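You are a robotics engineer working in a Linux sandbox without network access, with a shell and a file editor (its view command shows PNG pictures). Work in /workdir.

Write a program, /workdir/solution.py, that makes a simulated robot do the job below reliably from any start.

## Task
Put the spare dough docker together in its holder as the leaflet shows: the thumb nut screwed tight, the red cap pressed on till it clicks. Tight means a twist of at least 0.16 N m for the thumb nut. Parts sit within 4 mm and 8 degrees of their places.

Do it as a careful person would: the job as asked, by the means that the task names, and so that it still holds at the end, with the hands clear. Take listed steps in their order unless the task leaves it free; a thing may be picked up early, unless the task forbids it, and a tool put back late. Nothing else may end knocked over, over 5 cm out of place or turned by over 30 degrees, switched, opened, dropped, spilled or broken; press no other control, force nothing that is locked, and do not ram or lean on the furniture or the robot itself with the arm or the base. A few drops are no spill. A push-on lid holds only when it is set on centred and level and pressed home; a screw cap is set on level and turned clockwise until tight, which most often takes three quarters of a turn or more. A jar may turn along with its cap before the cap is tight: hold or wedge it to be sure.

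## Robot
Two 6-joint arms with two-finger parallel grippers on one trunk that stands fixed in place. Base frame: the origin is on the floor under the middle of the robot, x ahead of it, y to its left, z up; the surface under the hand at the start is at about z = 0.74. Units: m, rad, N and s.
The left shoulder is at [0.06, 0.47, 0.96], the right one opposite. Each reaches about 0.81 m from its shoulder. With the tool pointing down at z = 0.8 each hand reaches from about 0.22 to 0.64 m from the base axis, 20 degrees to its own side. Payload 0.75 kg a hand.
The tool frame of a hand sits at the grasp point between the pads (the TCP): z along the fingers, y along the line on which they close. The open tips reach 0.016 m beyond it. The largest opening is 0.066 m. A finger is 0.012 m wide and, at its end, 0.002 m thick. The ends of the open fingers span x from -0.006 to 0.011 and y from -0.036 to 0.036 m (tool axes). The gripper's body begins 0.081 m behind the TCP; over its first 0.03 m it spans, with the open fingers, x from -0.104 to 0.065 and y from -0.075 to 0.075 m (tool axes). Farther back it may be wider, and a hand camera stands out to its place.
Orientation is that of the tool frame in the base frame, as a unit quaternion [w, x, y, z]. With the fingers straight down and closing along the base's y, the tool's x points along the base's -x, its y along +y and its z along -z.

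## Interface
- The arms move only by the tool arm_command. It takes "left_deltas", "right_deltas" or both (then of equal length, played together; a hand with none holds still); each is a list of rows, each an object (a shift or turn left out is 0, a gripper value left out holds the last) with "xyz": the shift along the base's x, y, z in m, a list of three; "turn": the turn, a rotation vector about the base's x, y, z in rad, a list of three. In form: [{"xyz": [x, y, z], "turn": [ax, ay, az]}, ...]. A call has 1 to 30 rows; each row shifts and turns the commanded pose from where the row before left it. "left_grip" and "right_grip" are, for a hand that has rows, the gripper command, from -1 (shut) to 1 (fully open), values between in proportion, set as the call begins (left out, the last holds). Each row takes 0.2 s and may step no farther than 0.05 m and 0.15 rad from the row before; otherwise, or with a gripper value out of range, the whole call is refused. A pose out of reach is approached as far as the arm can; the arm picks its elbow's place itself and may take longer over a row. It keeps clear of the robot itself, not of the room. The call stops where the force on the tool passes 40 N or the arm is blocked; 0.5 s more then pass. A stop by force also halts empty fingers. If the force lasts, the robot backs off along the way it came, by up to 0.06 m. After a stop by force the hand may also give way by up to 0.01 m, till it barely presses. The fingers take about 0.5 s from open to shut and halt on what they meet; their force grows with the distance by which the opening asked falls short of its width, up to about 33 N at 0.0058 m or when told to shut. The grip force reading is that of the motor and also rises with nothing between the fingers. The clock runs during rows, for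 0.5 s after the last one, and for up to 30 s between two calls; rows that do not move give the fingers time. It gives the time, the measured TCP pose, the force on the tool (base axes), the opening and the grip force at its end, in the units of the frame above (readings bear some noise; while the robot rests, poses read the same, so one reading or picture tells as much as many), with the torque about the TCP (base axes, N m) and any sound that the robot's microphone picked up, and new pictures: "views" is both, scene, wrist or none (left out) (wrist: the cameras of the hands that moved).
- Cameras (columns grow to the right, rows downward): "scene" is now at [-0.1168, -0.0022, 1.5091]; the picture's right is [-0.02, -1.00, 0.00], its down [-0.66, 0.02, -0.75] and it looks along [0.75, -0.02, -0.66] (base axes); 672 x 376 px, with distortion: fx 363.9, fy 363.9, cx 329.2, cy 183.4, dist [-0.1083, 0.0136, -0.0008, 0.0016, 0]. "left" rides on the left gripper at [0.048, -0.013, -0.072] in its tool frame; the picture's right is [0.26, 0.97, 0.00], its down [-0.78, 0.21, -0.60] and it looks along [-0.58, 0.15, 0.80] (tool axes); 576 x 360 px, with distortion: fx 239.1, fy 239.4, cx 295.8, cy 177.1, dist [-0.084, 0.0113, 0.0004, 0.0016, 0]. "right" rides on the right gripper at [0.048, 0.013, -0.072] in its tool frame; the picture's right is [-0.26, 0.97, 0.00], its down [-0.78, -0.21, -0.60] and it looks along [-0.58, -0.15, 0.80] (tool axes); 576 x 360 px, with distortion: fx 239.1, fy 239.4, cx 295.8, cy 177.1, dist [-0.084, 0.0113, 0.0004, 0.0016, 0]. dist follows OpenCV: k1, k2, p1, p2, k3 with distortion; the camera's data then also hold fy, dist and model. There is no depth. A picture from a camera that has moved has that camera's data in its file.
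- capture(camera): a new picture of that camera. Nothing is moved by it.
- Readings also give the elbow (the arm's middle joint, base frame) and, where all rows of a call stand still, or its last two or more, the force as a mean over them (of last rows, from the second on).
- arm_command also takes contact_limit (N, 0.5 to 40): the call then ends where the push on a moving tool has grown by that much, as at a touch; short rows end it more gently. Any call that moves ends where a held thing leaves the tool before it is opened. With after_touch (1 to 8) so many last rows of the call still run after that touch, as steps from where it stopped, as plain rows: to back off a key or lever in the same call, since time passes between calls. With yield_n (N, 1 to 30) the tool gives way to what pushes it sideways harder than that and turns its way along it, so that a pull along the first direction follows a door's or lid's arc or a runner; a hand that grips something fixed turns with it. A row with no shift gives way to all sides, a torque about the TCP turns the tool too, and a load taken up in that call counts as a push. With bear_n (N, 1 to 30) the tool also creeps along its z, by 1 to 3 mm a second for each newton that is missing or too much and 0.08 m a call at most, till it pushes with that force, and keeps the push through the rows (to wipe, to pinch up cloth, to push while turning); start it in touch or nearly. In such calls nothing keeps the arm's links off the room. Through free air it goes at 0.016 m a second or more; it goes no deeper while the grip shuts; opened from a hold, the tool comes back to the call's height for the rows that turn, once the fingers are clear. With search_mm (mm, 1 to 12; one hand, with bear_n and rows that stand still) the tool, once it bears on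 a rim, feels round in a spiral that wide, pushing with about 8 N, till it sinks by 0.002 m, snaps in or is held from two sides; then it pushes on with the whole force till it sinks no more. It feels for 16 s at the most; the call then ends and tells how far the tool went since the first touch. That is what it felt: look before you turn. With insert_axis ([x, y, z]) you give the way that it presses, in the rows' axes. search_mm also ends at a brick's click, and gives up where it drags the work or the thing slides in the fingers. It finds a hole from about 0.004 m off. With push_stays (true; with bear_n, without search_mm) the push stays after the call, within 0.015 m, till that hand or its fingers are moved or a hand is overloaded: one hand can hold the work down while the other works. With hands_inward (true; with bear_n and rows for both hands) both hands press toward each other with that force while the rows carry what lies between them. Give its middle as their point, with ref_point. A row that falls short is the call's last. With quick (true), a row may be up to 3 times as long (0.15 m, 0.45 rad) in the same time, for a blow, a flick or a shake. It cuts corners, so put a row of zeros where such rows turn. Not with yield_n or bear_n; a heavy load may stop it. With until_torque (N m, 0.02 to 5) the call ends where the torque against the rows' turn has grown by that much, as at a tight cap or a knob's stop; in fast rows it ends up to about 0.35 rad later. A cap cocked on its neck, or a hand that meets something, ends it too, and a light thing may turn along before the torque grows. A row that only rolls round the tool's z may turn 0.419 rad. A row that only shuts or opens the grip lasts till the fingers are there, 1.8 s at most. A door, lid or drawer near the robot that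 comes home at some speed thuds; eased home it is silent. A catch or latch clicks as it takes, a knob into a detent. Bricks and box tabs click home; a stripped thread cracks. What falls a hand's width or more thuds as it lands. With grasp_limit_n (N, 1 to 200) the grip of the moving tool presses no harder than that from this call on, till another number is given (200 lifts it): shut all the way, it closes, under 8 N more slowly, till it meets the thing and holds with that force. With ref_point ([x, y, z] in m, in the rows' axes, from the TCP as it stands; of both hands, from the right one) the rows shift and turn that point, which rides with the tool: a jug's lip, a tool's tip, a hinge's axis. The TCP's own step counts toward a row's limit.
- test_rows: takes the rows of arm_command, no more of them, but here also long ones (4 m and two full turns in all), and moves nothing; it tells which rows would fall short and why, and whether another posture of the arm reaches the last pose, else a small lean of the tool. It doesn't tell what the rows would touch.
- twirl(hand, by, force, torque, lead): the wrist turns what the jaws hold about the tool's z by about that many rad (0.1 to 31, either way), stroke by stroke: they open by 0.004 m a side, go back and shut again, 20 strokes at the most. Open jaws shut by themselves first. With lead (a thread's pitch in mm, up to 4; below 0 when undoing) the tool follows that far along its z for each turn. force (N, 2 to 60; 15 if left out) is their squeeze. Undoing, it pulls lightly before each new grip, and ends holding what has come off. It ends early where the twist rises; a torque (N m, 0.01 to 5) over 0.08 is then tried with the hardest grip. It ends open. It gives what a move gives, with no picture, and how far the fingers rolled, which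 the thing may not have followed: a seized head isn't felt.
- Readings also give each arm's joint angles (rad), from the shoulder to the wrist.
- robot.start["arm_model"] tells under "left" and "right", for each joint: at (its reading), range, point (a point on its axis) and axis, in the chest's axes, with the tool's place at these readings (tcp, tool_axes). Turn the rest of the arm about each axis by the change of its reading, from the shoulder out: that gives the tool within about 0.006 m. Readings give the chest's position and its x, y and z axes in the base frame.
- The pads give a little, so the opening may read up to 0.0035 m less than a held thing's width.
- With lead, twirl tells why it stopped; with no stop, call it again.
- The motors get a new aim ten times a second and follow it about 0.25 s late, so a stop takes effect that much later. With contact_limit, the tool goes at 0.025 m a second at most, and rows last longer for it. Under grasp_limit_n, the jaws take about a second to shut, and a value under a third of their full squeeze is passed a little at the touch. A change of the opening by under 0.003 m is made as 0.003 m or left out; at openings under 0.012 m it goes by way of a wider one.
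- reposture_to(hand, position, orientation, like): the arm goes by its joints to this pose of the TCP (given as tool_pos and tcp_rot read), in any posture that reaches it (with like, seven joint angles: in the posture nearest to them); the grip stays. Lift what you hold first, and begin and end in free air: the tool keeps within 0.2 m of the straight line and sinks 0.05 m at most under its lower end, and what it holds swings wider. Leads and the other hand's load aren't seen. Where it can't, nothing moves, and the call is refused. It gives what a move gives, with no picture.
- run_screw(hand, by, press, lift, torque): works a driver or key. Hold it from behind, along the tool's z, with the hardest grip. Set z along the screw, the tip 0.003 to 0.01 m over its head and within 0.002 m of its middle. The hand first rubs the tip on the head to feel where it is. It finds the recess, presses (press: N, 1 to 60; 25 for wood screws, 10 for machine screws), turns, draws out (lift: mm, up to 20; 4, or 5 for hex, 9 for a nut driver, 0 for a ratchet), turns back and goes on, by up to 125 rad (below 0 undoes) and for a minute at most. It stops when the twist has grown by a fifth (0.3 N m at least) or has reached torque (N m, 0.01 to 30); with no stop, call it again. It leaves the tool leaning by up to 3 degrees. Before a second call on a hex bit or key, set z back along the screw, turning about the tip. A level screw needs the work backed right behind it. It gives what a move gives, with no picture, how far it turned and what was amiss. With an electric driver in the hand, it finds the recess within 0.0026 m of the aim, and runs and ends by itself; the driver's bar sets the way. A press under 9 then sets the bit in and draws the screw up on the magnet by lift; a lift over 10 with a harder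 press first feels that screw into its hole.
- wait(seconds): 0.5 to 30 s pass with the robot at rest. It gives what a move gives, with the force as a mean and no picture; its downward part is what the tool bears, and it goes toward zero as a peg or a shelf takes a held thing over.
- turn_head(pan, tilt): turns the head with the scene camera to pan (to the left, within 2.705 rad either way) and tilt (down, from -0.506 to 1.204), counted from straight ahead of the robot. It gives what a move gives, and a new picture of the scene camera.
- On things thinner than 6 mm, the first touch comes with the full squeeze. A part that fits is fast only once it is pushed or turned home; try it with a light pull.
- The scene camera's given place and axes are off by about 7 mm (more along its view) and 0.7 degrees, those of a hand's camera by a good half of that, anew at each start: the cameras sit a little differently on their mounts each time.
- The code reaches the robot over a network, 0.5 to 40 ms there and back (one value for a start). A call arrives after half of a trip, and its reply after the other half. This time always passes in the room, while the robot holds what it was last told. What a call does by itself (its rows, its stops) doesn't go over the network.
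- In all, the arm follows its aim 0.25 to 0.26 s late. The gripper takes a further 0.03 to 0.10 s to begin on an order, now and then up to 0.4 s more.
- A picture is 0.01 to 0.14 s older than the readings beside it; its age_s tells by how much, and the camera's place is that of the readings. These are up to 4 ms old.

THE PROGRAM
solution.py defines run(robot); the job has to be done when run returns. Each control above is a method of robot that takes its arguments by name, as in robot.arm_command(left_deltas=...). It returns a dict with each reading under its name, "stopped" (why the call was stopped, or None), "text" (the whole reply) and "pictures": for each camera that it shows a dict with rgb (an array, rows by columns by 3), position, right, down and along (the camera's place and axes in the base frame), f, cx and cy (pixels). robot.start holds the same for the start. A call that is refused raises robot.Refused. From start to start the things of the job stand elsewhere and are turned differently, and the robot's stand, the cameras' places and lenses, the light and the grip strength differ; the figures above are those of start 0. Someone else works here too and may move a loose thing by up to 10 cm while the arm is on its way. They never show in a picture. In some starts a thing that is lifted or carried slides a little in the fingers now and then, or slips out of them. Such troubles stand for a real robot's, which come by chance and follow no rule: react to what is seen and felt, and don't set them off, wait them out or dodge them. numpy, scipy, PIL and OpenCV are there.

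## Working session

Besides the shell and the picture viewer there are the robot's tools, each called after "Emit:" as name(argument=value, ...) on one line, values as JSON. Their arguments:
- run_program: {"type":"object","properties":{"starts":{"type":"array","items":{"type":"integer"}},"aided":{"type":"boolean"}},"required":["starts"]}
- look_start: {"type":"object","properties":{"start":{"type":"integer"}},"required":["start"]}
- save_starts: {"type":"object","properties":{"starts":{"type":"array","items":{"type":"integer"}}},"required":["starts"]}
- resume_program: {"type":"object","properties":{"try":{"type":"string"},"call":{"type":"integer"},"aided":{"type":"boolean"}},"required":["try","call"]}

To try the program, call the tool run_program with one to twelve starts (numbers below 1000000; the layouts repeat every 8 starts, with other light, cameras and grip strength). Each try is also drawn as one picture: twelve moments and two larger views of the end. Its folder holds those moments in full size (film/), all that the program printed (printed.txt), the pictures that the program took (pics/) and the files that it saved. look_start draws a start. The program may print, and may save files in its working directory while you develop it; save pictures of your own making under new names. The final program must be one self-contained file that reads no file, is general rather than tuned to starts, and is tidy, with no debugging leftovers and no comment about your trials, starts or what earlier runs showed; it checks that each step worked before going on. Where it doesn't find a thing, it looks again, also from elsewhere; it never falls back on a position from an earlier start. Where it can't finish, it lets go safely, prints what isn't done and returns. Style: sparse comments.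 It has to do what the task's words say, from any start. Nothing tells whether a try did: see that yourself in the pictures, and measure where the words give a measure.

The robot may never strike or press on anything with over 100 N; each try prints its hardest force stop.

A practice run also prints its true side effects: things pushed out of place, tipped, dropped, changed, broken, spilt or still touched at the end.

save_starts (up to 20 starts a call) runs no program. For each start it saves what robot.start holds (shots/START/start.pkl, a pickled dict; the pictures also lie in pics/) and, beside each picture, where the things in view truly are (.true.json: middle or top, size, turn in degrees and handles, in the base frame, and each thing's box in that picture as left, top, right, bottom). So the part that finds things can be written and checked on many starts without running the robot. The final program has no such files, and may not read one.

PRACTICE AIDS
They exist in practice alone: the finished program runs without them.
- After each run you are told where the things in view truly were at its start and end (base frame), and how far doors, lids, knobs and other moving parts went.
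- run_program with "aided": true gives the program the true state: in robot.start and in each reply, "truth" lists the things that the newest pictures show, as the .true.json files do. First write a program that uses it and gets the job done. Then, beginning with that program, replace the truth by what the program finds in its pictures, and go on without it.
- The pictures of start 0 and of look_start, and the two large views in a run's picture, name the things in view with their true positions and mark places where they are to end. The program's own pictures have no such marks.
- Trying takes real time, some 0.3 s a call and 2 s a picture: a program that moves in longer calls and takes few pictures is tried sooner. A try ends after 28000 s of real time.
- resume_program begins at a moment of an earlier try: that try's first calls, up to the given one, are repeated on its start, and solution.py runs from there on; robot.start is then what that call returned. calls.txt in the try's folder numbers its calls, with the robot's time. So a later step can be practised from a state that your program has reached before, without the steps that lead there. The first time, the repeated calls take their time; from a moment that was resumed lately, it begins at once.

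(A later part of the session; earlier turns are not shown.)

```bash
cd /workdir; cat src/60_job.py
```

```text
class Job:
    # Where the left hand looks at the table from (x, y, z, azimuth, tilt); the right hand mirrors it.
    TOUR = [(.30, .30, .99, 0, 15), (.30, .08, .99, 0, 15), (.45, .14, .99, 0, 20), (.50, .40, .99, -80, 20),
            (.46, .16, 1., -60, 25), (.38, .02, 1., -50, 30), (.36, .22, 1.08, -30, 5)]

    def __init__(self, robot):
        self.link = Link(robot)
        self.arms = [Arm(self.link, side) for side in ('left', 'right')]
        self.done = self.tours = 0
        self.room = self.tip = self.scene = self.hold = self.pick = None
        self.tried, self.ghosts = [], []
        self.offered = False  # whether the next part has been over the axle and so may be on it

    def park(self, arm):
        arm.travel(arm.need(np.array([.42, .4 * arm.outward, HIGH])))

    def tour(self):
        """Pictures of the table from both hands, from slightly other places each time."""
        views, shift = [], .03 * heading(2.4 * self.tours) * (self.tours > 0)
        self.tours += 1
        for arm in self.arms:
            self.arm = arm
            arm.grip(.066)
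            for x, y, z, azimuth, tilt in self.TOUR:
                R = attitude(deg(azimuth) * arm.outward, deg(tilt))
                q = arm.solve((shift + [x, y, z]) * [1, arm.outward, 1], R, np.zeros(3))
                if q is not None:
                    arm.travel(q)
                    views.append(arm.look())
            self.park(arm)
        return views

    def overview(self):
        self.scene.rgb = self.link.picture('scene')['rgb']
        return [self.scene]

    def survey(self):
        for arm in self.arms:
            arm.chain.errors[:] = 0
            self.park(arm)
        self.scene = View(self.link.call('turn_head', pan=0, tilt=.85 + .04 * self.tours)['pictures']['scene'])
        views, rough = self.tour(), take_stock([self.scene])
        if len(rough) < 6 or not calibrate([arm.chain for arm in self.arms], views, rough):
            raise Setback('the hand cameras could not be matched to the table')
        holder = find_holder(views)
        if holder is None:
            raise Setback('the holder was not found')
        self.room, self.tip = Room(*holder, take_stock(views)), holder[0]
        register(self.scene, self.room.parts)
        dev.survey(self, views)  #DEV

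    def refresh(self, views):
        """Forgets the parts that have gone from their places and adds those that are missing."""
        parts = [part for part in self.room.parts if not vacated(views, part)]
        known = parts + self.ghosts * (len(views) == 1)
        short = {kind for kind in SHAPES if ORDER[self.done:].count(kind) > sum(part.kind == kind for part in parts)}
        parts += [new for new in take_stock(views)
                  if new.kind in short and all(norm(new.place - part.place) > .012 for part in known)]
        self.room.parts = parts

    def choose(self, kind):
        """Plans to take a part of this kind, looking with the head and, if none is found, with the hands."""
        for look in (self.overview, self.tour):
            self.refresh(look())
            parts = [part for part in self.room.parts if part.kind == kind]
            # No other part may follow one that was lost over the axle till that one has been found.
            if self.offered and len(parts) < ORDER[self.done:].count(kind):
                continue
            pick = best_pick(self.room, self.arms, parts, self.tried)
            dev.chosen(self, pick)  #DEV
            if pick:
                self.offered = False
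                return pick
        raise Setback(f'the {kind} was not found within reach')

    def fetch(self, kind):
        self.pick = pick = self.choose(kind)
        self.arm = arm = pick.arm
        self.tried.append(pick)
        arm.grip(opening_for(kind))
        arm.travel(pick.high)
        arm.travel(pick.looks[0])
        views = [arm.look()]
        arm.go(pick.looks[1])
        views.append(arm.look())
        self.room.parts = [other for other in self.room.parts if other is not pick.part]
        place, quality = fit_near(views, kind, pick.part.place, .01, .0036)
        part = Part(kind, place, spike_phase(views, place) if kind == 'wheel' else 0)
        dev.lying(self, views, part, quality)  #DEV
        if quality < .5 or vacated(views[1:], part):
            self.ghosts.append(pick.part)
            raise Setback(f'the {kind} is not where it was')
        self.grasp(part, grip_azimuth(part, pick.azimuth))
        arm.go(pick.looks[1])
        gate = plan_carry(self.room, arm, self.hold, self.tip + .035 * UP)
        arm.carry(pick.high if gate is None else gate)
        arm.carry(self.on_axle(self.tip[2] + .035))
        dev.show(arm, f'carried {gate is not None}', self.tip, self.hold.centre)  #DEV

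    def grasp(self, part, azimuth):
        arm, goal = self.arm, grip_place(part, azimuth)
        arm.go(arm.need(over(arm, goal, .013), attitude(azimuth, TILT), near=arm.q))
        miss = arm.trim(goal, CORNER, .001, 6)
        for extra in (0, .001):
            if arm.point()[2] > goal[2] + .0008:
                arm.sink(arm.point()[2] - goal[2] + extra)
                dev.show(arm, 'sink', goal)  #DEV
        arm.relax()
        arm.grip(0)
        dev.show(arm, f'shut (trim {miss * 1e3})', goal)  #DEV
        if not arm.holds(part.kind):
            arm.grip(opening_for(part.kind))
            raise Setback(f'the {part.kind} could not be gripped')
        axes = arm.axes
        self.hold = Hold(part.kind, (part.place - arm.point(np.zeros(3))) @ axes * [1, 0, 1],
                         np.arctan2(-axes[2, 0], -axes[2, 2]))

    def check_grip(self):
        if not self.arm.holds(self.hold.kind):
            raise Setback(f'the {self.hold.kind} is not in the fingers')

    def on_axle(self, level, yaw=0, near=None, place=None):
        """Joints that hold the part level and in line with the axle, its centre at this height."""
        place = np.r_[(self.tip if place is None else place)[:2], level]
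        return self.arm.need(place, attitude(self.arm.radial(place) + yaw, self.hold.tilt), self.hold.centre, near)

    def two_views(self, q):
        views = []
        for shift in (.025, -.025):
            self.arm.go(self.arm.swung(q, shift * self.arm.outward))
            views.append(self.arm.look())
        return views

    def sight(self):
        """Measures the axle's top and the held part."""
        kind = self.hold.kind
        views = self.two_views(self.on_axle(self.tip[2] + SHAPES[kind].height / 2 + .018))
        self.check_grip()
        bare = AXLE_TOP - NUT_SEAT - SHAPES['nut'].height / 2 if kind == 'cap' else THREAD
        tip, quality = fit_axle(views, self.tip, bare)
        hold, fit = fit_held(views, self.hold)
        dev.sighted(self, views, tip, quality, hold, fit)  #DEV
        if quality < .4:
            raise Setback('the axle was not seen')
        self.tip = tip
        if fit < .3 or abs(hold.tilt - TILT) > deg(25):
            raise Setback(f'the {kind} has slid in the fingers')
        self.hold = hold

    def beside_tip(self, outward, left):
        """An aim near the axle's top; a little short of it, as a push drives the soft arm outward."""
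        return self.tip + turn(self.arm.radial(self.tip) * UP) @ [outward - .0005, left, 0]

    def enter(self, offset):
        """Lowers the part over the axle's top; tells whether it went on."""
        arm, at = self.arm, self.hold.centre
        touch = self.beside_tip(*offset) + UP * SHAPES[self.hold.kind].height / 2
        arm.go(self.on_axle(touch[2] + .009, place=touch))
        miss = arm.trim(touch, at, .0005, 8)
        dev.show(arm, f'above (trim {miss * 1e3})', touch, at)  #DEV
        for push in (.005, .007):
            arm.sink(arm.point(at)[2] - touch[2] + push, at)
            dev.show(arm, 'enter', touch, at)  #DEV
            if arm.point(at)[2] < touch[2] - .004:
                return True
        arm.sink(-.012, at)
        return False

    def thread(self):
        self.offered = True
        for offsets in ([(0, 0)] * 2, [(0, 0), (-.0012, 0), (.0012, 0)], [(0, .0012), (0, -.0012), (-.0025, 0)]):
            self.sight()
            if any(self.enter(offset) for offset in offsets):
                return
        raise Setback(f'the {self.hold.kind} does not go on the axle')

    def lower(self, level):
        """Takes the part down the axle; where it catches on the thread's end, tries again a little aside."""
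        arm, at = self.arm, self.hold.centre
        level = max(level, AXLE_TOP - .1 / np.cos(self.hold.tilt))  # keeps the gripper's body off the axle
        past = AXLE_TOP - THREAD + SHAPES[self.hold.kind].height / 2 - .009
        offsets = [(0, 0), (-.001, 0), (.0015, 0), (0, .0012), (0, -.0012)]
        while offsets and arm.holds(self.hold.kind) and (now := arm.point(at)[2]) > level + .003:
            goal, place = max(level, past if now > past + .005 else now - .03), self.beside_tip(*offsets[0])
            arm.go(*[self.on_axle(z, place=place) for z in np.linspace(now, goal, 4)[1:]], step=.008)
            dev.show(arm, 'lower', np.r_[self.tip[:2], level], at)  #DEV
            if arm.point(at)[2] > goal + .005:
                arm.sink(-.003, at)
                dev.show(arm, 'CAUGHT', np.r_[self.tip[:2], level], at)  #DEV
                offsets.pop(0)
            elif goal == level:
                return

    def withdraw(self):
        """Opens the fingers and takes them back from the axle; gives a view of it from there."""
        arm, back = self.arm, -heading(self.arm.radial(self.tip))
        arm.grip(.066 if self.hold.kind == 'wheel' else opening_for(self.hold.kind))
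        if abs(self.yaw()) > .15:
            self.swing(arm.point(self.hold.centre)[2], 0)
        start, self.hold = arm.point(), None
        arm.go(arm.need(start + .008 * back + .008 * UP), arm.need(start + .05 * back + .03 * UP))
        view = arm.look()
        arm.go(arm.need(start + .07 * back + .06 * UP))
        arm.travel(arm.need(np.r_[(start + .07 * back)[:2], HIGH]))
        return view

    def seat(self, kind):
        """Where the next part comes to rest on the axle."""
        stacked = COLLAR + .99 * sum(SHAPES[k].height for k in ORDER[:self.done]) + SHAPES[kind].height / 2
        return np.r_[self.tip[:2], {'nut': NUT_RESTS, 'cap': CAP_SEAT}.get(kind, stacked)]

    def locate(self, views, kind, guess, rise=.0012):
        """The centre of a part on the axle near guess, or None."""
        place, quality = fit_near(views, kind, guess, .004, rise)
        quality = (quality + coloured(views, kind, place)) / 2
        dev.seated(self, views, kind, place, quality, guess)  #DEV
        return place if quality > .55 and abs(place[2] - guess[2]) < rise + .0025 else None

    def inspect(self, kind, guess, rise=.0012):
        """Looks with the nearer hand for a part on the axle."""
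        self.arm = arm = min(self.arms, key=lambda arm: arm.reach(self.tip))
        eye = guess + .03 * UP - .045 * heading(arm.radial(self.tip))
        arm.grip(.066)
        above = arm.need(np.r_[eye[:2], HIGH])
        arm.travel(above)
        arm.travel(arm.need(eye))
        views = self.two_views(arm.need(eye))
        arm.travel(above)
        return self.locate(views, kind, guess, rise)

    def mount(self, kind):
        if self.offered:
            place = self.inspect(kind, self.seat(kind))
            self.park(self.arm)
            if place is not None:
                return
        self.fetch(kind)
        self.thread()
        self.lower(self.seat(kind)[2] + .002)
        if self.locate([self.withdraw()], kind, self.seat(kind)) is None:
            raise Setback(f'the {kind} is not on its seat')
        self.park(self.arm)

    def yaw(self):
        return wrap(bearing(self.arm.axes[:, 2]) - self.arm.radial(self.tip))

    def swing(self, level, yaw, **options):
        """Takes the hand round the axle to this yaw; gives the twist that it then feels."""
        arm, path = self.arm, [self.arm.q]
        for angle in np.linspace(self.yaw(), yaw, int(abs(yaw - self.yaw()) / .13) + 2)[1:]:
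            path.append(self.on_axle(level, angle, path[-1]))
        arm.go(*path[1:], pace=.4, **options)
        dev.show(arm, f'swing {np.degrees(yaw):.0f} twist {arm.twist(self.hold.centre):.2f}', np.r_[self.tip[:2], level], self.hold.centre)  #DEV
        return arm.twist(self.hold.centre)

    def regrip(self, level, yaw):
        """Takes the open hand to this yaw; gives a height to aim at that keeps the frame down in its holder."""
        self.swing(level + .001, yaw, opening=opening_for('nut'), wait=1)
        return self.arm.point(self.hold.centre)[2] - .007

    def wrench(self, level, start):
        """Twists the nut with the full grip over a short arc; gives the twists that it bore on the way."""
        yaws = start - deg([7, 13, 19, 25])
        self.regrip(level, start)
        idle = [self.swing(level + .001, yaw) for yaw in yaws]
        low = self.regrip(level, start)
        self.arm.grip(0)
        twists = np.array([self.swing(low, yaw) for yaw in yaws]) - idle
        self.check_grip()
        self.arm.grip(opening_for('nut'))
        print('    WRENCH', (twists * 100).round())  #DEV
        return twists

    def screw(self, level):
        """Turns the nut clockwise, stroke by stroke; tells whether it has borne the tightening twist in two grips."""
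        stroke, borne, hard = deg(55), 0, False
        self.regrip(level, stroke)
        idle = self.swing(level, 0)
        for count in range(40):
            if hard:
                twist = self.wrench(level, deg(16 + 5 * (count % 3 - 1))).max()
                borne += twist > 1.5 * TIGHT
                hard = twist > .75 * TIGHT
                if borne >= 2 and twist > 1.5 * TIGHT:
                    return True
                continue
            low = self.regrip(level, stroke)
            hard = self.swing(low, 0, opening=2 * SHAPES['nut'].radius - .0048, wait=2) - idle > .6 * TIGHT
            self.check_grip()
            if not hard:
                self.swing(low, -stroke)
                level = max(NUT_SEAT, level - PITCH * stroke / np.pi)
                hard = level == NUT_SEAT
        return False

    def tighten(self):
        place = self.inspect('nut', np.r_[self.tip[:2], (NUT_RESTS + NUT_SEAT) / 2], .006)
        if place is None:
            raise Setback('the nut was not seen on the axle')
        self.tip = np.r_[place[:2], self.tip[2]]
        self.hold = Hold('nut', CORNER + [-.001, 0, .006] @ attitude(0, TILT), TILT)
        self.arm.go(self.on_axle(place[2] + .03), self.on_axle(place[2]))
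        tight = self.screw(place[2])
        if self.locate([self.withdraw()], 'nut', np.r_[self.tip[:2], NUT_SEAT]) is None or not tight:
            raise Setback('the nut is not tight')
        self.park(self.arm)

    def press(self):
        """Presses the cap home with the flat underside of the shut fingers."""
        place = self.inspect('cap', self.seat('cap'), .0024)
        if place is None:
            raise Setback('the cap was not seen on the axle')
        arm, top, tilt = self.arm, place + UP * SHAPES['cap'].height / 2, deg(78.7)
        R, at = attitude(arm.radial(top), tilt), CORNER + [-.014, 0, 0] @ attitude(0, tilt)
        arm.grip(0)
        arm.travel(arm.need(np.r_[top[:2], HIGH], R, at))
        arm.go(arm.need(top + .01 * UP, R, at, arm.q))
        arm.trim(top, at, np.array([.006, .001]), 5)
        dev.show(arm, 'over', top, at)  #DEV
        arm.sink(arm.point(at)[2] - top[2] + .003, at)
        for force in range(8, 42, 4):
            dev.show(arm, f'press {force}', top, at)  #DEV
            if self.link.clicked or norm(arm.point(at) - top) > .01 or arm.bear(force, at):
                break
        dev.show(arm, 'pressed', top, at)  #DEV
        arm.relax()
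        arm.go(arm.need(top + .04 * UP, R, at, arm.q))
        if not self.link.clicked:
            raise Setback('the cap did not click')
        self.park(arm)

    def put_back(self):
        arm, pick = self.arm, self.pick
        arm.travel(pick.high)
        arm.travel(pick.looks[1])
        goal = grip_place(pick.part, pick.azimuth) + .003 * UP
        arm.go(arm.need(goal, attitude(pick.azimuth, TILT), near=arm.q), step=.008)
        arm.grip(opening_for(pick.part.kind))
        self.room.parts.append(pick.part)
        self.hold = None
        arm.go(pick.looks[1])
        arm.travel(pick.high)

    def recover(self):
        """Takes the hand up and away, and lays down what it still holds."""
        arm = self.arm
        if self.hold:
            offset = arm.point(self.hold.centre) - self.tip
            if norm(offset[:2]) < .012 and offset[2] < SHAPES[self.hold.kind].height / 2 - .003:
                self.withdraw()
        start = arm.point()
        for q in (arm.solve(start + .025 * UP, arm.axes, near=arm.q), arm.solve(np.r_[start[:2], HIGH])):
            if q is not None and arm.point()[2] < HIGH - .02:
                arm.travel(q)
        if self.hold and arm.reading('grip_width') > .004:
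            self.put_back()
        self.hold = None
        self.park(arm)

    def persist(self, step, *arguments):
        """Does the step, starting it anew from a safe pose after each setback."""
        reason, failures = None, (Setback, self.link.robot.Refused)
        for attempt in range(6):
            try:
                if attempt:
                    self.recover()
                dev.checkpoint(self)  #DEV
                return step(*arguments)
            except failures as setback:
                print('SETBACK', setback)  #DEV
                reason = setback
        with suppress(*failures):
            self.recover()
        raise Trouble(reason)

    def work(self):
        self.persist(self.survey)
        for kind in ORDER[self.done:]:
            self.link.clicked = self.offered = False
            self.persist(self.mount, kind)
            if kind in ('nut', 'cap'):
                self.persist(self.tighten if kind == 'nut' else self.press)
            self.done += 1


def run(robot):
    job = Job(robot)
    try:
        job.work()
    except Trouble as trouble:
        print(f"Stopped: {trouble}. Not done: {', '.join(ORDER[job.done:])}.")
    else:
        print('The docker is together: the nut is tight and the cap has clicked.')
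```

```bash
cd /workdir; cat src/10_chain.py src/20_view.py
```

```text
def camera_pose(picture):
    axes = Rotation.from_matrix([picture['right'], picture['down'], picture['along']]).as_matrix().T
    return np.array(picture['position'], float), axes


class Chain:
    """Kinematics of one arm, with the calibration of its joints and its camera."""
    JOINTS = [0, 1, 3, 4, 5, 6]

    def __init__(self, start, side):
        model = {k: np.array(v) for k, v in start['arm_model'][side].items()
                 if k in ('at', 'range', 'point', 'axis', 'tcp', 'tool_axes')}
        chest = np.array(start['chest position'])
        self.side = side
        self.at, self.limits = model['at'][self.JOINTS], model['range'][self.JOINTS]
        self.points = model['point'][self.JOINTS] + chest
        self.axes = np.array([unit(a) for a in model['axis'][self.JOINTS]])
        self.tcp = model['tcp'] + chest
        self.tool = Rotation.from_matrix(model['tool_axes'].T).as_matrix()
        self.shoulder = np.r_[self.points[0, :2], self.points[1, 2]]
        (p, R), (place, axes) = self.read_pose(start), camera_pose(start['pictures'][side])
        self.mount = R.T @ (place - p), R.T @ axes
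        self.errors = np.zeros(14)  # joint zeros, camera turn, camera shift, lean of the arm's foot

    def forward(self, q):
        """Tool place, tool axes and Jacobian."""
        R, t, axes, points = np.eye(3), np.zeros(3), [], []
        for axis, point, angle in zip(self.axes, self.points, q - self.at):
            axes.append(R @ axis)
            points.append(R @ point + t)
            R = R @ turn(axis * angle)
            t = points[-1] - R @ point
        p, axes = R @ self.tcp + t, np.array(axes)
        return p, R @ self.tool, np.vstack([np.cross(axes, p - np.array(points)).T, axes.T])

    def true(self, q):
        (p, R, J), lean = self.forward(q + self.errors[:6]), turn([*self.errors[12:], 0])
        return self.shoulder + lean @ (p - self.shoulder), lean @ R, np.vstack([lean @ J[:3], lean @ J[3:]])

    def inverse(self, p, R, q):
        """Joint readings that truly put the tool at this pose, or None."""
        scale = np.array([1, 1, 1, .2, .2, .2])
        for _ in range(60):
            place, axes, J = self.true(q)
            miss, J = np.r_[p - place, rotvec(R @ axes.T)] * scale, J * scale[:, None]
            if norm(miss) < 3e-5:
                break
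            step = J.T @ np.linalg.solve(J @ J.T + 1e-5 * np.eye(6), miss)
            q = np.clip(q + step / max(1, abs(step).max() / .3), *self.limits.T)
        return q if norm(miss) < 1e-3 else None

    def read_pose(self, reply):
        w, x, y, z = reply[self.side + '_tcp_rot']
        return np.array(reply[self.side + '_tool_pos']), Rotation.from_quat([x, y, z, w]).as_matrix()

    def read_joints(self, reply):
        """The joint readings, refined by the finer pose reading."""
        q = np.array(reply[self.side + '_joint angles'])[self.JOINTS]
        (p, R), (place, axes, J) = self.read_pose(reply), self.forward(q)
        weight = np.repeat([3, .4], 3)
        miss = np.r_[p - place, rotvec(R @ axes.T)] * weight
        return q + np.linalg.lstsq(np.vstack([J * weight[:, None], np.eye(6)]), np.r_[miss, np.zeros(6)], rcond=None)[0]


class View:
    """A picture and where its camera stood."""

    def __init__(self, picture, chain=None, reply=None):
        self.rgb = picture['rgb']
        self.focal = np.array([picture['f'], picture.get('fy', picture['f'])])
        self.centre = np.array([picture['cx'], picture['cy']])
        self.dist = np.array(picture.get('dist', np.zeros(5)), float)
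        self.place, self.axes = camera_pose(picture)
        self.chain = chain
        if chain:
            self.q, self.opening = chain.read_joints(reply), reply[chain.side + '_grip_width']
            self.relocate()

    def relocate(self):
        errors, (shift, axes) = self.chain.errors, self.chain.mount
        self.tcp, self.tool, _ = self.chain.true(self.q)
        self.place = self.tcp + self.tool @ (shift + errors[9:12])
        self.axes = self.tool @ turn(errors[6:9]) @ axes

    def project(self, points):
        local = (np.asarray(points) - self.place) @ self.axes
        x, y = np.moveaxis(np.clip(local[..., :2] / np.maximum(local[..., 2:], 1e-3), -1.7, 1.7), -1, 0)
        k1, k2, p1, p2, k3 = self.dist
        r = x * x + y * y
        gain = 1 + r * (k1 + r * (k2 + r * k3))
        return self.centre + self.focal * np.stack([x * gain + 2 * p1 * x * y + p2 * (r + 2 * x * x),
                                                    y * gain + 2 * p2 * x * y + p1 * (r + 2 * y * y)], -1)

    def rays(self, pixels):
        flat = (np.reshape(pixels, (-1, 1, 2)) - self.centre) / self.focal
        flat = cv2.undistortPointsIter(flat, np.eye(3), self.dist, None, None, (3, 30, 1e-8))[:, 0]
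        rays = np.c_[flat, np.ones(len(flat))] @ self.axes.T
        return rays / norm(rays, axis=1, keepdims=True)

    def on_level(self, pixels, z):
        rays = self.rays(pixels)
        return self.place + rays * (z - self.place[2]) / np.minimum(rays[:, 2:], -1e-3)

    def shows(self, pixels, margin=2):
        return ((pixels >= margin) & (pixels < np.array(self.rgb.shape[1::-1]) - margin)).all(-1)

    def sample(self, image, pixels):
        where = [pixels[..., 1], pixels[..., 0]]
        planes = np.moveaxis(np.atleast_3d(image), 2, 0)
        return np.stack([map_coordinates(p, where, np.float32, order=1, mode='nearest') for p in planes], -1)

    def colours(self):
        """Redness, blueness and lightness of each pixel, as logarithms relative to the table's."""
        image = np.log(cv2.GaussianBlur(self.rgb.astype(np.float32), (0, 0), .7) + 6)
        tones = np.dstack([image[..., 0] - image[..., 1], image[..., 2] - image[..., 1], image[..., 1]])
        some, table = tones[::3, ::3].reshape(-1, 3), np.array([-.34, .03, 4.95])
        for reach in (.2, .12):
            near = (norm(some[:, :2] - table[:2], axis=1) < reach) & (some[:, 2] > 4.1)
            if near.sum() > 100:
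                table = np.median(some[near], 0)
        return np.moveaxis(tones - table.astype(np.float32), 2, 0)

    def masks(self):
        red, blue, light = self.colours()
        grey = (red > .18) & (red < .5) & (abs(blue + .03) < .15)
        return {
            'wheel': grey & (light > -.35),
            'nut': grey & (light < -.5),
            'spacer': (red - blue > 1.12) & (blue < -.3),
            'cap': (red > .66) & (blue > -.2),
            'bush': (blue < -.15) & (light < -.3) & (red > .1) & (red < .7 - .2 * blue),
            'wood': (red > .35) & (red < .75) & (blue < -.2) & (red - blue < 1.2) & (light > -.45),
            'table': np.hypot(red, blue) < .17,
        }


def outline(kind, centre, axis, eye):
    """Points and tangents along the edges of a part that can be seen from eye."""
    shape = SHAPES[kind]
    sight = eye - centre
    axis = axis if kind == 'cap' or sight @ axis > -.002 else -axis
    front = unit(sight - axis * (sight @ axis))
    side = np.cross(axis, front)
    limb = np.arccos(min(shape.radius / max(sight @ front, 1e-6), .9))
    foot, top = -shape.height / 2, shape.wall - shape.height / 2
    arcs = [(shape.radius, foot, np.linspace(-limb, limb, 22)[1:-1])]
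    if shape.bore:
        arcs += [(shape.radius, top, deg(np.arange(5, 360, 10))), (shape.bore, top, deg(np.arange(9, 360, 18)))]
    else:
        arcs += [(shape.radius, top, np.linspace(-limb, limb, 14)[1:-1])]
    points, tangents = [], []
    for radius, level, angles in arcs:
        cos, sin = np.cos(angles)[:, None], np.sin(angles)[:, None]
        points.append(centre + axis * level + radius * (cos * front + sin * side))
        tangents.append(cos * side - sin * front)
    if kind != 'wheel':
        levels = np.linspace(foot, top, 8 if shape.bore else 14)[1:-1, None]
        for angle in (limb, -limb):
            points.append(centre + axis * levels + shape.radius * (np.cos(angle) * front + np.sin(angle) * side))
            tangents.append(np.tile(axis, (len(levels), 1)))
    return np.vstack(points), np.vstack(tangents)


def axle_outline(tip, eye, length):
    """Points and tangents along the edges of the axle's threaded end."""
    front = unit((eye - tip) * [1, 1, 0])
    side = np.cross(UP, front)
    levels = np.linspace(.002, length - .002, 16)[:, None]
    angles = deg(np.linspace(-50, 50, 6))[:, None]
    arc, along = np.cos(angles) * front + np.sin(angles) * side, np.cos(angles) * side - np.sin(angles) * front
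    points = [side * AXLE_RADIUS - UP * levels, -side * AXLE_RADIUS - UP * levels, -.003 * arc, AXLE_RADIUS * arc - length * UP]
    return tip + np.vstack(points), np.vstack([np.tile(UP, (32, 1)), along, along])


def plate_outline(middle, azimuth):
    corners = np.array([[1, 1, 0], [-1, 1, 0], [-1, -1, 0], [1, -1, 0]]) * [.1105, .045, 0] @ turn(-azimuth * UP)
    runs = np.roll(corners, 1, 0) - corners
    points = middle + corners[:, None] + np.linspace(.05, .95, 10)[:, None] * runs[:, None]
    return points.reshape(-1, 3), np.repeat([unit(run) for run in runs], 10, 0)


def behind_fingers(view, points):
    sights = points + np.linspace(.01, .5, 40)[:, None, None] * (view.place - points)
    x, y, z = np.moveaxis((sights - view.tcp) @ view.tool - CORNER, -1, 0)
    inside = (z < .0005) & (x < .0005 - .2 * z) & (x > .35 * z - .0105) & (abs(y) > view.opening / 2 - .0004)
    return (inside & (abs(y) < view.opening / 2 + .002 - .445 * z)).any(0)


def fingertip(side, opening):
    """Points and tangents along the outline of a fingertip, in tool axes."""
    origins = CORNER + [[0, opening / 2, 0], [-.01, opening / 2, 0], [0, opening / 2 + .0015, 0]]
    runs = np.array([[-.01, 0, 0], [-.007, .0019, -.02], [.004, .0089, -.02]])
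    points = origins[:, None] + np.linspace(.15, .85, 8)[:, None] * runs[:, None]
    return points.reshape(-1, 3) * [1, side, 1], np.repeat([unit(run) for run in runs], 8, 0) * [1, side, 1]


def edge_normals(view, points, tangents):
    pixels = view.project(points)
    along = view.project(points + 1e-4 * tangents) - pixels
    return pixels, along[..., ::-1] * [1, -1] / np.maximum(norm(along, axis=-1, keepdims=True), 1e-9)


def edge_votes(view, points, tangents, shifts, span=1.):
    """How well the outline lies on edges, from 0 to 1, for each of its shifts."""
    pixels, normals = edge_normals(view, points + shifts[:, None], tangents)
    one, other = (view.sample(view.rgb, pixels + k * span * normals) for k in (-1, 1))
    contrast = norm(one - other, axis=-1) / ((one + other).mean(-1) / 2 + 25)
    return (np.tanh(contrast / .25) * view.shows(pixels)).mean(1)


def edge_profiles(view, points, tangents, reach):
    """Edge strength across each model point, for offsets of up to reach pixels."""
    pixels, normals = edge_normals(view, points, tangents)
    offsets = np.arange(-reach - .75, reach + .76, .25)
    spots = pixels[:, None] + offsets[:, None] * normals[:, None]
    tones = sum(view.sample(view.rgb, spots + k * normals[:, None, ::-1] * [1, -1]) for k in (-.6, .6)) / 2
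    strength = norm(tones[:, 6:] - tones[:, :-6], axis=2) * view.shows(pixels)[:, None]
    return pixels, normals, offsets[3:-3], strength, tones.mean((1, 2))


def fit_edges(views, model, start, spread, reaches=(3, 2, 1.2, .8, .8)):
    """Pulls model(x, view) onto the pictures' edges. Gives x and the share of its points that lie on one."""
    start, spread = np.array(start, float), np.array(spread, float)
    x = start.copy()
    for reach in reaches:
        rows, misses, hits = [np.eye(len(x))], [(start - x) / spread], []
        for view in views:
            pixels, normals, offsets, strength, level = edge_profiles(view, *model(x, view), 2 * reach)
            left, mid, right = strength[:, :-2], strength[:, 1:-1], strength[:, 2:]
            merit = mid * (mid >= left) * (mid > right) * np.exp(-.5 * (offsets[1:-1] / reach) ** 2)
            best = np.arange(len(merit)), merit.argmax(1)
            bend = np.maximum(2 * mid[best] - left[best] - right[best], 1e-6)
            miss = offsets[1:-1][best[1]] + np.clip((right[best] - left[best]) / bend, -1, 1) / 8
            contrast = mid[best] * (merit[best] > 0) / (level + 25)
            weight = np.clip(contrast / .25, 0, 1) / (1 + (miss / (.6 * reach)) ** 2) ** .5 / .8
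            slopes = [((view.project(model(x + d, view)[0]) - pixels) * normals).sum(1) * 100
                      for d in np.diag(spread) / 100]
            rows.append(np.array(slopes).T * weight[:, None])
            misses.append(miss * weight)
            hits.append((contrast > .1) & (abs(miss) < .8))
        x = x + spread * np.linalg.lstsq(np.vstack(rows), np.concatenate(misses), rcond=None)[0]
    return x, np.concatenate(hits).mean()


def fit_lying(views, kind, guess, level=TABLE, slack=(.01, .01, 1e-5)):
    """Centre of a part that lies flat near guess, and how well it fits."""
    start = np.r_[guess[:2], level + SHAPES[kind].height / 2]
    return fit_edges(views, lambda x, view: outline(kind, x, UP, view.place), start, slack)


def find_blobs(view):
    """Patches of a part's colour and size with table around them."""
    masks, found = view.masks(), []
    for kind, shape in SHAPES.items():
        mask = cv2.morphologyEx(masks[kind].astype(np.uint8), cv2.MORPH_CLOSE, np.ones((3, 3), np.uint8))
        _, labels, stats, _ = cv2.connectedComponentsWithStats(mask)
        for label, (x, y, w, h, area) in enumerate(stats):
            if label == 0 or not 8 <= area < 20000 or not view.shows(np.array([[x, y], [x + w, y + h]]), 3).all():
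                continue
            hull = cv2.convexHull(cv2.findNonZero((labels[y:y + h, x:x + w] == label).astype(np.uint8)) + [x, y])
            moments = cv2.moments(hull)
            if moments['m00'] < 3:
                continue
            pixel = np.array([moments['m10'], moments['m01']]) / moments['m00']
            place = view.on_level(pixel, TABLE + shape.height / 2)[0]
            if not (.15 < place[0] < 1 and abs(place[1]) < .75 and unit(view.place - place)[2] > .25):
                continue
            ring = np.array([heading(a) for a in deg(np.arange(0, 360, 15))])
            body = np.vstack([ring * shape.radius + UP * z * shape.height for z in (-.5, .4)] + [ring * shape.extent * .9])
            model = cv2.convexHull(view.project(place + body).astype(np.float32))
            size = (moments['m00'] + cv2.arcLength(hull, True) / 2) / cv2.contourArea(model)
            length = cv2.minEnclosingCircle(hull)[1] / cv2.minEnclosingCircle(model)[1]
            around = pixel + (model[:, 0] - pixel) * (1.3 + 3 / cv2.minEnclosingCircle(model)[1])
            solid = area > .4 * moments['m00']
            if solid and .4 < size < 1.7 and length < 1.4 and view.sample(masks['table'], around).mean() > .45:
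                found.append(Blob(kind, pixel, place))
    return found
```

```bash
cd /workdir; cat src/30_survey.py; cat build.py; cat dev/harness.py; nproc; free -g; df -h . | tail -1
```

```text
def adjust(chains, marks, sightings, scatter):
    """Moves the calibrations and the marks till they explain the sightings; gives the misses in pixels.

    sightings[view] lists (mark, pixel); a mark is an index into marks or a point in tool axes.
    """
    spread = np.repeat([.02, .05, .007, .007, .006], [3, 3, 3, 3, 2])
    each = len(spread)
    first = each * len(chains)
    size = first + 2 * len(marks)

    def misses(view, shift=0):
        view.relocate()
        points = [view.tcp + view.tool @ m if np.ndim(m) else marks[m] + shift for m, _ in sightings[view]]
        return (view.project(points) - [pixel for _, pixel in sightings[view]]).ravel()

    views = [view for view in sightings if sightings[view]]
    for _ in range(3):
        rows = [np.diag(np.r_[np.ones(first), np.full(size - first, .05)])]
        wanted = [-c.errors / spread for c in chains] + [np.zeros(size - first)]
        for view in views:
            miss, errors = misses(view), view.chain.errors
            slopes = np.zeros((len(miss), size))
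            for k in range(each):
                errors[k] += 1e-5
                slopes[:, each * chains.index(view.chain) + k] = (misses(view) - miss) * 1e5 * spread[k]
                errors[k] -= 1e-5
            columns = first + 2 * np.repeat([0 if np.ndim(m) else m for m, _ in sightings[view]], 2)
            for k in range(2):
                slopes[np.arange(len(miss)), columns + k] = (misses(view, np.eye(3)[k] * 1e-5) - miss) * 100
            weight = np.repeat((scatter ** 2 + (miss.reshape(-1, 2) ** 2).sum(1) / 4) ** -.5, 2)
            rows.append(slopes * weight[:, None])
            wanted.append(-miss * weight)
        step = np.linalg.lstsq(np.vstack(rows), np.concatenate(wanted), rcond=None)[0]
        for k, chain in enumerate(chains):
            chain.errors += step[each * k:each * (k + 1)] * spread
        marks[:, :2] += step[first:].reshape(-1, 2) * 1e-3
    return {view: norm(misses(view).reshape(-1, 2), axis=1) if sightings[view] else np.zeros(0) for view in sightings}


def sight_fingers(view):
    sightings = []
    for side in (-1, 1):
        points, tangents = fingertip(side, view.opening)
        corner = CORNER + [0, side * view.opening / 2, 0]
        shift, quality = fit_edges([view], lambda x, _: (view.tcp + (points + x) @ view.tool.T, tangents @ view.tool.T),
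                                   np.zeros(3), [.004, .004, 1e-5], (8, 5, 3, 2, 1))
        if quality > .6:
            sightings.append((corner, view.project(view.tcp + view.tool @ (corner + shift))))
    return sightings


def calibrate(chains, views, parts):
    """Finds the joint zeros and camera mounts from wrist views of the parts; tells whether that held."""
    kinds, marks = np.array([p.kind for p in parts]), np.array([p.place for p in parts])
    blobs = {view: find_blobs(view) for view in views}
    for gate in (45, 30, 20, 12, 8, 5, 3):
        sightings = {view: [] for view in views}
        for view in views:
            for blob in blobs[view]:
                apart = norm(view.project(marks) - blob.pixel, axis=1) + 1e3 * (kinds != blob.kind)
                if apart.min() < gate:
                    sightings[view].append((apart.argmin(), blob.pixel))
        for view in adjust(chains, marks, sightings, gate / 6):
            view.relocate()
    for _ in range(2):
        sightings = {view: sight_fingers(view) for view in views}
        for view in views:
            for i, (kind, mark) in enumerate(zip(kinds, marks)):
                if view.shows(view.project(mark), 12) and norm(mark - view.place) < .5:
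                    place, quality = fit_lying([view], kind, mark)
                    if quality > .72:
                        sightings[view].append((i, view.project(place)))
        misses = adjust(chains, marks, sightings, .15)
    good = [sum((misses[view] < 1).sum() - 2 for view in views if view.chain is chain) for chain in chains]
    return min(good) >= 15


def register(scene, parts):
    """Corrects the place and axes of the scene camera from parts whose places are known."""
    pairs = [(part.place, blob.pixel) for blob in find_blobs(scene) for part in parts
             if part.kind == blob.kind and norm(part.place - blob.place) < .04]
    if len(pairs) < 6:
        raise Setback('the head camera could not be matched to the table')
    marks, pixels = (np.array(column) for column in zip(*pairs))
    place, axes, x = scene.place, scene.axes, np.zeros(6)

    def misses(x):
        scene.place, scene.axes = place + x[:3] * .02, turn(x[3:] * .02) @ axes
        return np.r_[(scene.project(marks) - pixels).ravel(), x / 2]

    for scatter in (5, 2, .7):
        x = least_squares(misses, x, loss='cauchy', f_scale=scatter).x
    misses(x)


def spike_phase(views, centre):
    """The bearing of one spike of a level wheel."""
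    angles, total = deg(np.arange(0, 360, 3)), 0
    ring = np.array([heading(angle) for angle in angles])
    for view in views:
        pixels = view.project(centre + .023 * ring)
        weight = np.clip(ring @ unit((view.place - centre) * [1, 1, 0]) + .6, 0, 1) * view.shows(pixels)
        tone = view.sample(view.rgb, pixels)[:, 0]
        total += (weight * (tone - tone.mean()) * np.exp(12j * angles)).sum() / norm(view.place - centre)
    return np.angle(total) / 12


def take_stock(views):
    """The parts that lie flat on the table in these views."""
    groups = []
    for blob in (blob for view in views for blob in find_blobs(view)):
        group = next((g for g in groups if g[0].kind == blob.kind and norm(g[0].place - blob.place) < .012), None)
        if group is None:
            groups.append(group := [])
        group.append(blob)
    parts = []
    for group in sorted(groups, key=lambda g: -len(g) * (.4 if g[0].kind in ('wheel', 'bush') else 1)):
        kind, guess = group[0].kind, np.median([blob.place for blob in group], 0)
        if any(norm(p.place - guess) < .8 * (SHAPES[kind].extent + SHAPES[p.kind].extent) for p in parts):
            continue
        fits = {view: fit_lying([view], kind, guess) for view in views if view.shows(view.project(guess))}
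        good = [view for view in fits if fits[view][1] > .47]
        if min(len(good), len(group)) >= min(2, len(views)):
            place = np.median([fits[view][0] for view in good], 0)
            parts.append(Part(kind, place, spike_phase(good, place) if kind == 'wheel' else 0))
    return parts


def tally(views, colours, points):
    """For each colour, in how many views each point shows it."""
    counts = np.zeros((len(colours), len(points)))
    for view in views:
        pixels, masks = view.project(points), view.masks()
        shown = view.shows(pixels)
        columns, rows = pixels[shown].round().astype(int).T
        counts[:, shown] += [masks[colour][rows, columns] for colour in colours]
    return counts


def find_holder(views):
    """The axle's top and the direction of the handle from it, or None."""
    xs, ys = np.arange(.2, .9, .002), np.arange(-.5, .5, .002)
    cells = grid(xs, ys, [PLATE_TOP])
    wood, table = tally(views, ('wood', 'table'), cells)
    plate = (wood > 1 + 1.5 * table).reshape(len(xs), -1).astype(np.uint8)
    for operation, size in ((cv2.MORPH_CLOSE, 5), (cv2.MORPH_OPEN, 15)):
        plate = cv2.morphologyEx(plate, operation, np.ones((size, size), np.uint8))
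    count, labels = cv2.connectedComponents(plate)
    for label in range(1, count):
        middle, sides, angle = cv2.minAreaRect(cells[labels.ravel() == label, :2].astype(np.float32))
        if abs(max(sides) - .22) > .025 or abs(min(sides) - .09) > .02:
            continue
        along = heading(deg(angle + 90 * (sides[1] > sides[0])))
        reaches = np.linspace(-.1, .1, 40)
        red = tally(views, ('cap',), np.r_[middle, HANDLE_LEVEL] + reaches[:, None] * along)[0]
        x, _ = fit_edges(views, lambda x, _: plate_outline(np.r_[x[:2], PLATE_TOP], x[2]),
                         [*middle, bearing(along * np.sign(red @ reaches))], [.004, .004, .03])
        return np.r_[x[:2], AXLE_TOP] - .0755 * heading(x[2]), heading(x[2])
    return None


def fit_axle(views, guess, length):
    """The axle's top near guess, and how well it fits."""
    steps = np.arange(-.008, .008, .0006)
    shifts = grid(steps, steps, [0])
    votes = sum(edge_votes(view, *axle_outline(guess, view.place, length), shifts) for view in views)
    return fit_edges(views, lambda x, view: axle_outline(x, view.place, length), guess + shifts[votes.argmax()],
                     [.002] * 3, (2, 1.2, .8, .8))


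def fit_near(views, kind, guess, slack, rise=.0012):
    """The centre of a level part near guess, and how well it fits."""
    steps = np.arange(-slack, slack, .0008)
    shifts = grid(steps, steps, np.arange(-rise, rise + 1e-4, .0012))
    votes = sum(edge_votes(view, *outline(kind, guess, UP, view.place), shifts, 1.5) for view in views)
    return fit_edges(views, lambda x, view: outline(kind, x, UP, view.place), guess + shifts[votes.argmax()],
                     [.002] * 3, (2, 1.2, .8, .8))


def fit_held(views, hold):
    """How the part really sits between the fingers, and how well that fits."""
    def model(x, view):
        return outline(hold.kind, view.tcp + view.tool @ x[:3], view.tool @ attitude(0, x[3])[2], view.place)

    def seen(x, view, reference):
        points, tangents = model(x, view)
        return points[reference[view]], tangents[reference[view]]

    def unhidden(x):
        return {view: ~behind_fingers(view, model(x, view)[0]) for view in views}

    steps = np.arange(-.006, .0061, .0006)
    shifts, options = grid(steps, [0], steps), []
    for lean in deg(np.arange(-20, 21, 4)):
        x = np.r_[hold.centre, hold.tilt + lean]
        votes = np.mean([edge_votes(view, *seen(x, view, unhidden(x)), shifts @ view.tool.T) for view in views], 0)
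        votes -= 8 * norm(shifts, axis=1) + .15 * abs(lean)
        options.append((votes.max(), x + np.r_[shifts[votes.argmax()], 0]))
    start = max(options, key=lambda option: option[0])[1]
    visible = unhidden(start)
    x, quality = fit_edges(views, lambda x, view: seen(x, view, visible), start, [.001, .00015, .001, .04], (2, 1.2, .8, .8))
    return Hold(hold.kind, x[:3], x[3]), quality


def vacated(views, part):
    """Whether the views show bare table where the part lay."""
    points = part.place + [heading(angle) * SHAPES[part.kind].radius * .6 for angle in range(6)]
    shown = sum(view.shows(view.project(points)).sum() for view in views)
    return tally(views, ('table',), points).sum() > .7 * shown


def coloured(views, kind, centre):
    """The share of the part's foot, near its bore, that shows its colour."""
    foot = centre - UP * (SHAPES[kind].height / 2 - .001)
    arcs = [[heading(bearing(view.place - centre) + angle) for angle in deg(np.arange(-80, 81, 10))] for view in views]
    return np.mean([tally([view], (kind,), foot + .0062 * np.array(arc)) for view, arc in zip(views, arcs)])
"""build.py final | dev [RUN CALL] [experiment.py]"""
import glob, sys, re
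src = ''.join(open(f).read() for f in sorted(glob.glob('/workdir/src/*.py')))
a = sys.argv[1:]
if a[0] == 'final':
    src = ''.join(l for l in src.splitlines(True) if not l.rstrip().endswith('#DEV'))
else:
    src += open('/workdir/dev/harness.py').read()
    if len(a) > 2: src += f'RESUME = ({a[1]!r}, {int(a[2])})\n'
    if a[-1].endswith('.py'): src += open(a[-1]).read()
compile(src, 'solution.py', 'exec')
open('/workdir/solution.py', 'w').write(src)


import pickle, os, re, io, time, traceback
np.set_printoptions(precision=1, suppress=True, linewidth=200)
SHORT = {'brass bush': 'bush', 'spiked wheel': 'wheel', 'wheel spacer': 'spacer', 'thumb nut': 'nut', 'axle cap': 'cap', 'docker frame': 'frame'}
T0 = time.time()
class Spy:
    def __init__(s, robot): s.r = robot; s.start = robot.start; s.Refused = robot.Refused; s.n = 0; s.log = []; s.truth = None
    def __getattr__(s, name):
        def call(**k):
            if time.time() - T0 > LIMIT: raise TimeoutError('real time')
            try: r = getattr(s.r, name)(**k)
            except s.Refused as e:
                print('   REFUSED', s.n, name, str(e)[:200]); raise
            s.n += 1; r['real'] = time.time()
            if r.get('truth'): s.truth = r['truth']
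            ex = [l for l in r.get('text', '').split('\n') if not re.match(r'(clock|left_|right_|chest|head|left joints|right joints|pictures|stops so far|waited)', l)]
            if name != 'capture' and (ex or r.get('stopped')): print('   !', s.n, name, str(ex)[:300], *([np.array(r[h + '_tool_pos']) * 1e3 for h in ('left', 'right') if f'({h} hand)' in str(r.get('stopped'))]))
            s.log.append((name, k, {a: b for a, b in r.items() if a not in ('pictures', 'truth')}))
            return r
        return call
def plain(x):
    if isinstance(x, View): return {**{k: v for k, v in x.__dict__.items() if k != 'chain'}, 'side': x.chain and x.chain.side, 'rgb': cv2.imencode('.jpg', x.rgb[..., ::-1], [cv2.IMWRITE_JPEG_QUALITY, 96, cv2.IMWRITE_JPEG_SAMPLING_FACTOR, cv2.IMWRITE_JPEG_SAMPLING_FACTOR_444])[1]}
    if isinstance(x, tuple): return tuple(plain(i) for i in x)
    if isinstance(x, list): return [plain(i) for i in x]
    return x
class Dev:
    def __init__(s): s.rec = []; s.cps = {}; s.st = []
    def near(s, kind, p):
        T = [t for t in (s.spy.truth or []) if SHORT.get(t['name']) == kind]
        if not T: return ''
        t = min(T, key=lambda t: norm(np.array(t['centre']) - p))
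        return f"T{(np.array(t['centre']) - p) * 1e3} yaw {t['yaw']} tilt {t['tilt']}"
    def survey(s, job, views):
        s.rec.append(('survey', plain(views), plain(job.scene)))
        print('stock', [sum(p.kind == k for p in job.room.parts) for k in SHAPES], 'tip', job.tip * 1e3, np.degrees(bearing(job.room.along)).round(1))
        for a in job.arms: print('  cal', np.degrees(a.chain.errors[:9]), a.chain.errors[9:] * 1e3)  # 
    def chosen(s, job, pick):
        s.rec.append(('chosen', plain([job.scene]), plain(job.room.parts)))
        n = [sum(p.kind == k for p in job.room.parts) - ORDER[job.done:].count(k) for k in SHAPES]
        if any(n): print('  STOCK off', n)
        s.strays(job)
    def strays(s, job):
        T = [t for t in (s.spy.truth or []) if SHORT.get(t['name']) in SHAPES]
        s.rec.append(('truth', [], T, s.spy.n))
        if not hasattr(s, 'seen'): s.seen = [(t['name'], np.array(t['centre'])) for t in T]
        for t in T:
            c = np.array(t['centre'])
            if norm((c - job.tip)[:2]) > .012 and not any(n == t['name'] and norm(c - p) < .003 for n, p in s.seen):
                print('  STRAY', t['name'], c * 1e3, 'yaw', t['yaw'], 'tilt', t['tilt']); s.seen.append((t['name'], c))
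    def lying(s, job, views, part, q):
        s.rec.append(('lying', plain(views), plain(part), q, plain(job.pick.part))); a = job.arm
        print(f"  lying #{s.spy.n} {a.side} {part.place * 1e3} d{(part.place - job.pick.part.place) * 1e3} ph {np.degrees(wrap(part.phase - job.pick.part.phase, deg(30))):.1f} q {q:.2f} yaw {np.degrees(job.pick.azimuth - a.radial(part.place)):.0f} clr {job.pick.clearance * 1e3:.0f}", s.near(part.kind, part.place))
    def show(s, arm, msg, ref, at=CORNER):
        B = turn(-arm.radial(ref) * UP)
        s.st.append((arm.side, arm.q, arm.command, arm.reading('contact_force'), arm.reading('ft_torque')))
        print(f"    {msg} #{s.spy.n} r{time.time() - T0:.0f} {B @ (arm.point(at) - ref) * 1e3} e{((arm.q - arm.command) * 1e3).round().astype(int)} F{B @ arm.reading('contact_force')} Tz{arm.reading('ft_torque')[2]:.2f} w{arm.reading('grip_width') * 1e3:.1f}")
    def sighted(s, job, views, tip, q, hold, fit):
        s.rec.append(('sight', plain(views), tip, q, plain(hold), fit, plain(job.hold), job.tip)); a = job.arm; B = turn(-a.radial(tip) * UP)
        print(f"  sight #{s.spy.n} tip {tip * 1e3} d{B @ (tip - job.tip) * 1e3} q {q:.2f} hold {hold.centre * 1e3} {np.degrees(hold.tilt):.1f} d{attitude(0, TILT) @ (hold.centre - job.hold.centre) * 1e3} {np.degrees(hold.tilt - job.hold.tilt):.1f} q {fit:.2f}", s.near(hold.kind, a.point(hold.centre)))
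    def seated(s, job, view, kind, place, q, seat):
        s.rec.append(('seated', plain(view), kind, place, q, seat))
        print(f"  seated #{s.spy.n} {(place - seat) * 1e3} q {q:.2f}", s.near(kind, seat), '| frame', s.near('frame', job.room.tip + [.091, 0, -.086]))
    def checkpoint(s, job):
        if job.room is None: return
        print(f"== {job.done} {(ORDER + ['end'])[job.done]} call {s.spy.n} t {job.link.reply['clock']:.0f} real {time.time() - T0:.0f}")
        s.cps[s.spy.n] = pickle.loads(pickle.dumps(dict(flags=job.offered, done=job.done, tip=job.tip, room=(job.room.tip, job.room.along, plain(job.room.parts)), scene=plain(job.scene),
            arms=[(a.chain.errors, a.command, a.command_pose) for a in job.arms])))
dev = Dev()
def run(robot):
    dev.spy = spy = Spy(robot); start = robot.start
    if RESUME:
        old = pickle.load(open(f'/workdir/runs/{RESUME[0]}/dev.pkl', 'rb')); spy.start = start = old['start']; spy.n = RESUME[1]
    job = Job(spy)
    if RESUME:
        job.survey = lambda: None
        c = old['cps'][RESUME[1]]; job.link.reply = {**old['start'], **robot.start}; job.done, job.tip, job.offered, job.tours = c['done'], c['tip'], c.get('flags', False), 1
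        job.room = Room(*c['room'][:2], [Part(*p) for p in c['room'][2]]); job.scene = View.__new__(View); job.scene.__dict__.update(c['scene'], chain=None); job.scene.rgb = cv2.imdecode(job.scene.rgb, 1)[..., ::-1].copy()
        for a, (e, cm, cp) in zip(job.arms, c['arms']): a.chain.errors[:len(e)] = e; a.command, a.command_pose = cm, cp
    t0 = time.time()
    end = 'DONE'
    try: (EXPERIMENT or Job.work)(job)
    except Exception as e: traceback.print_exc(); end = f'FAILED at {job.done}: {e!r}'
    finally:
        print(' ' * 2500 + '\n' + end, 'calls', spy.n, 'clock', job.link.reply['clock'], 'real', round(time.time() - t0))
        pickle.dump(dict(start=start, rec=dev.rec, cps=dev.cps, log=spy.log, st=dev.st), open('dev.pkl', 'wb'))
EXPERIMENT = RESUME = None
LIMIT = 5400
2
               total        used        free      shared  buff/cache   available
Mem:               3           0           3           0           0           3
Swap:              0           0           0
/dev/vda        252G  3.4G   78G   5% /
```

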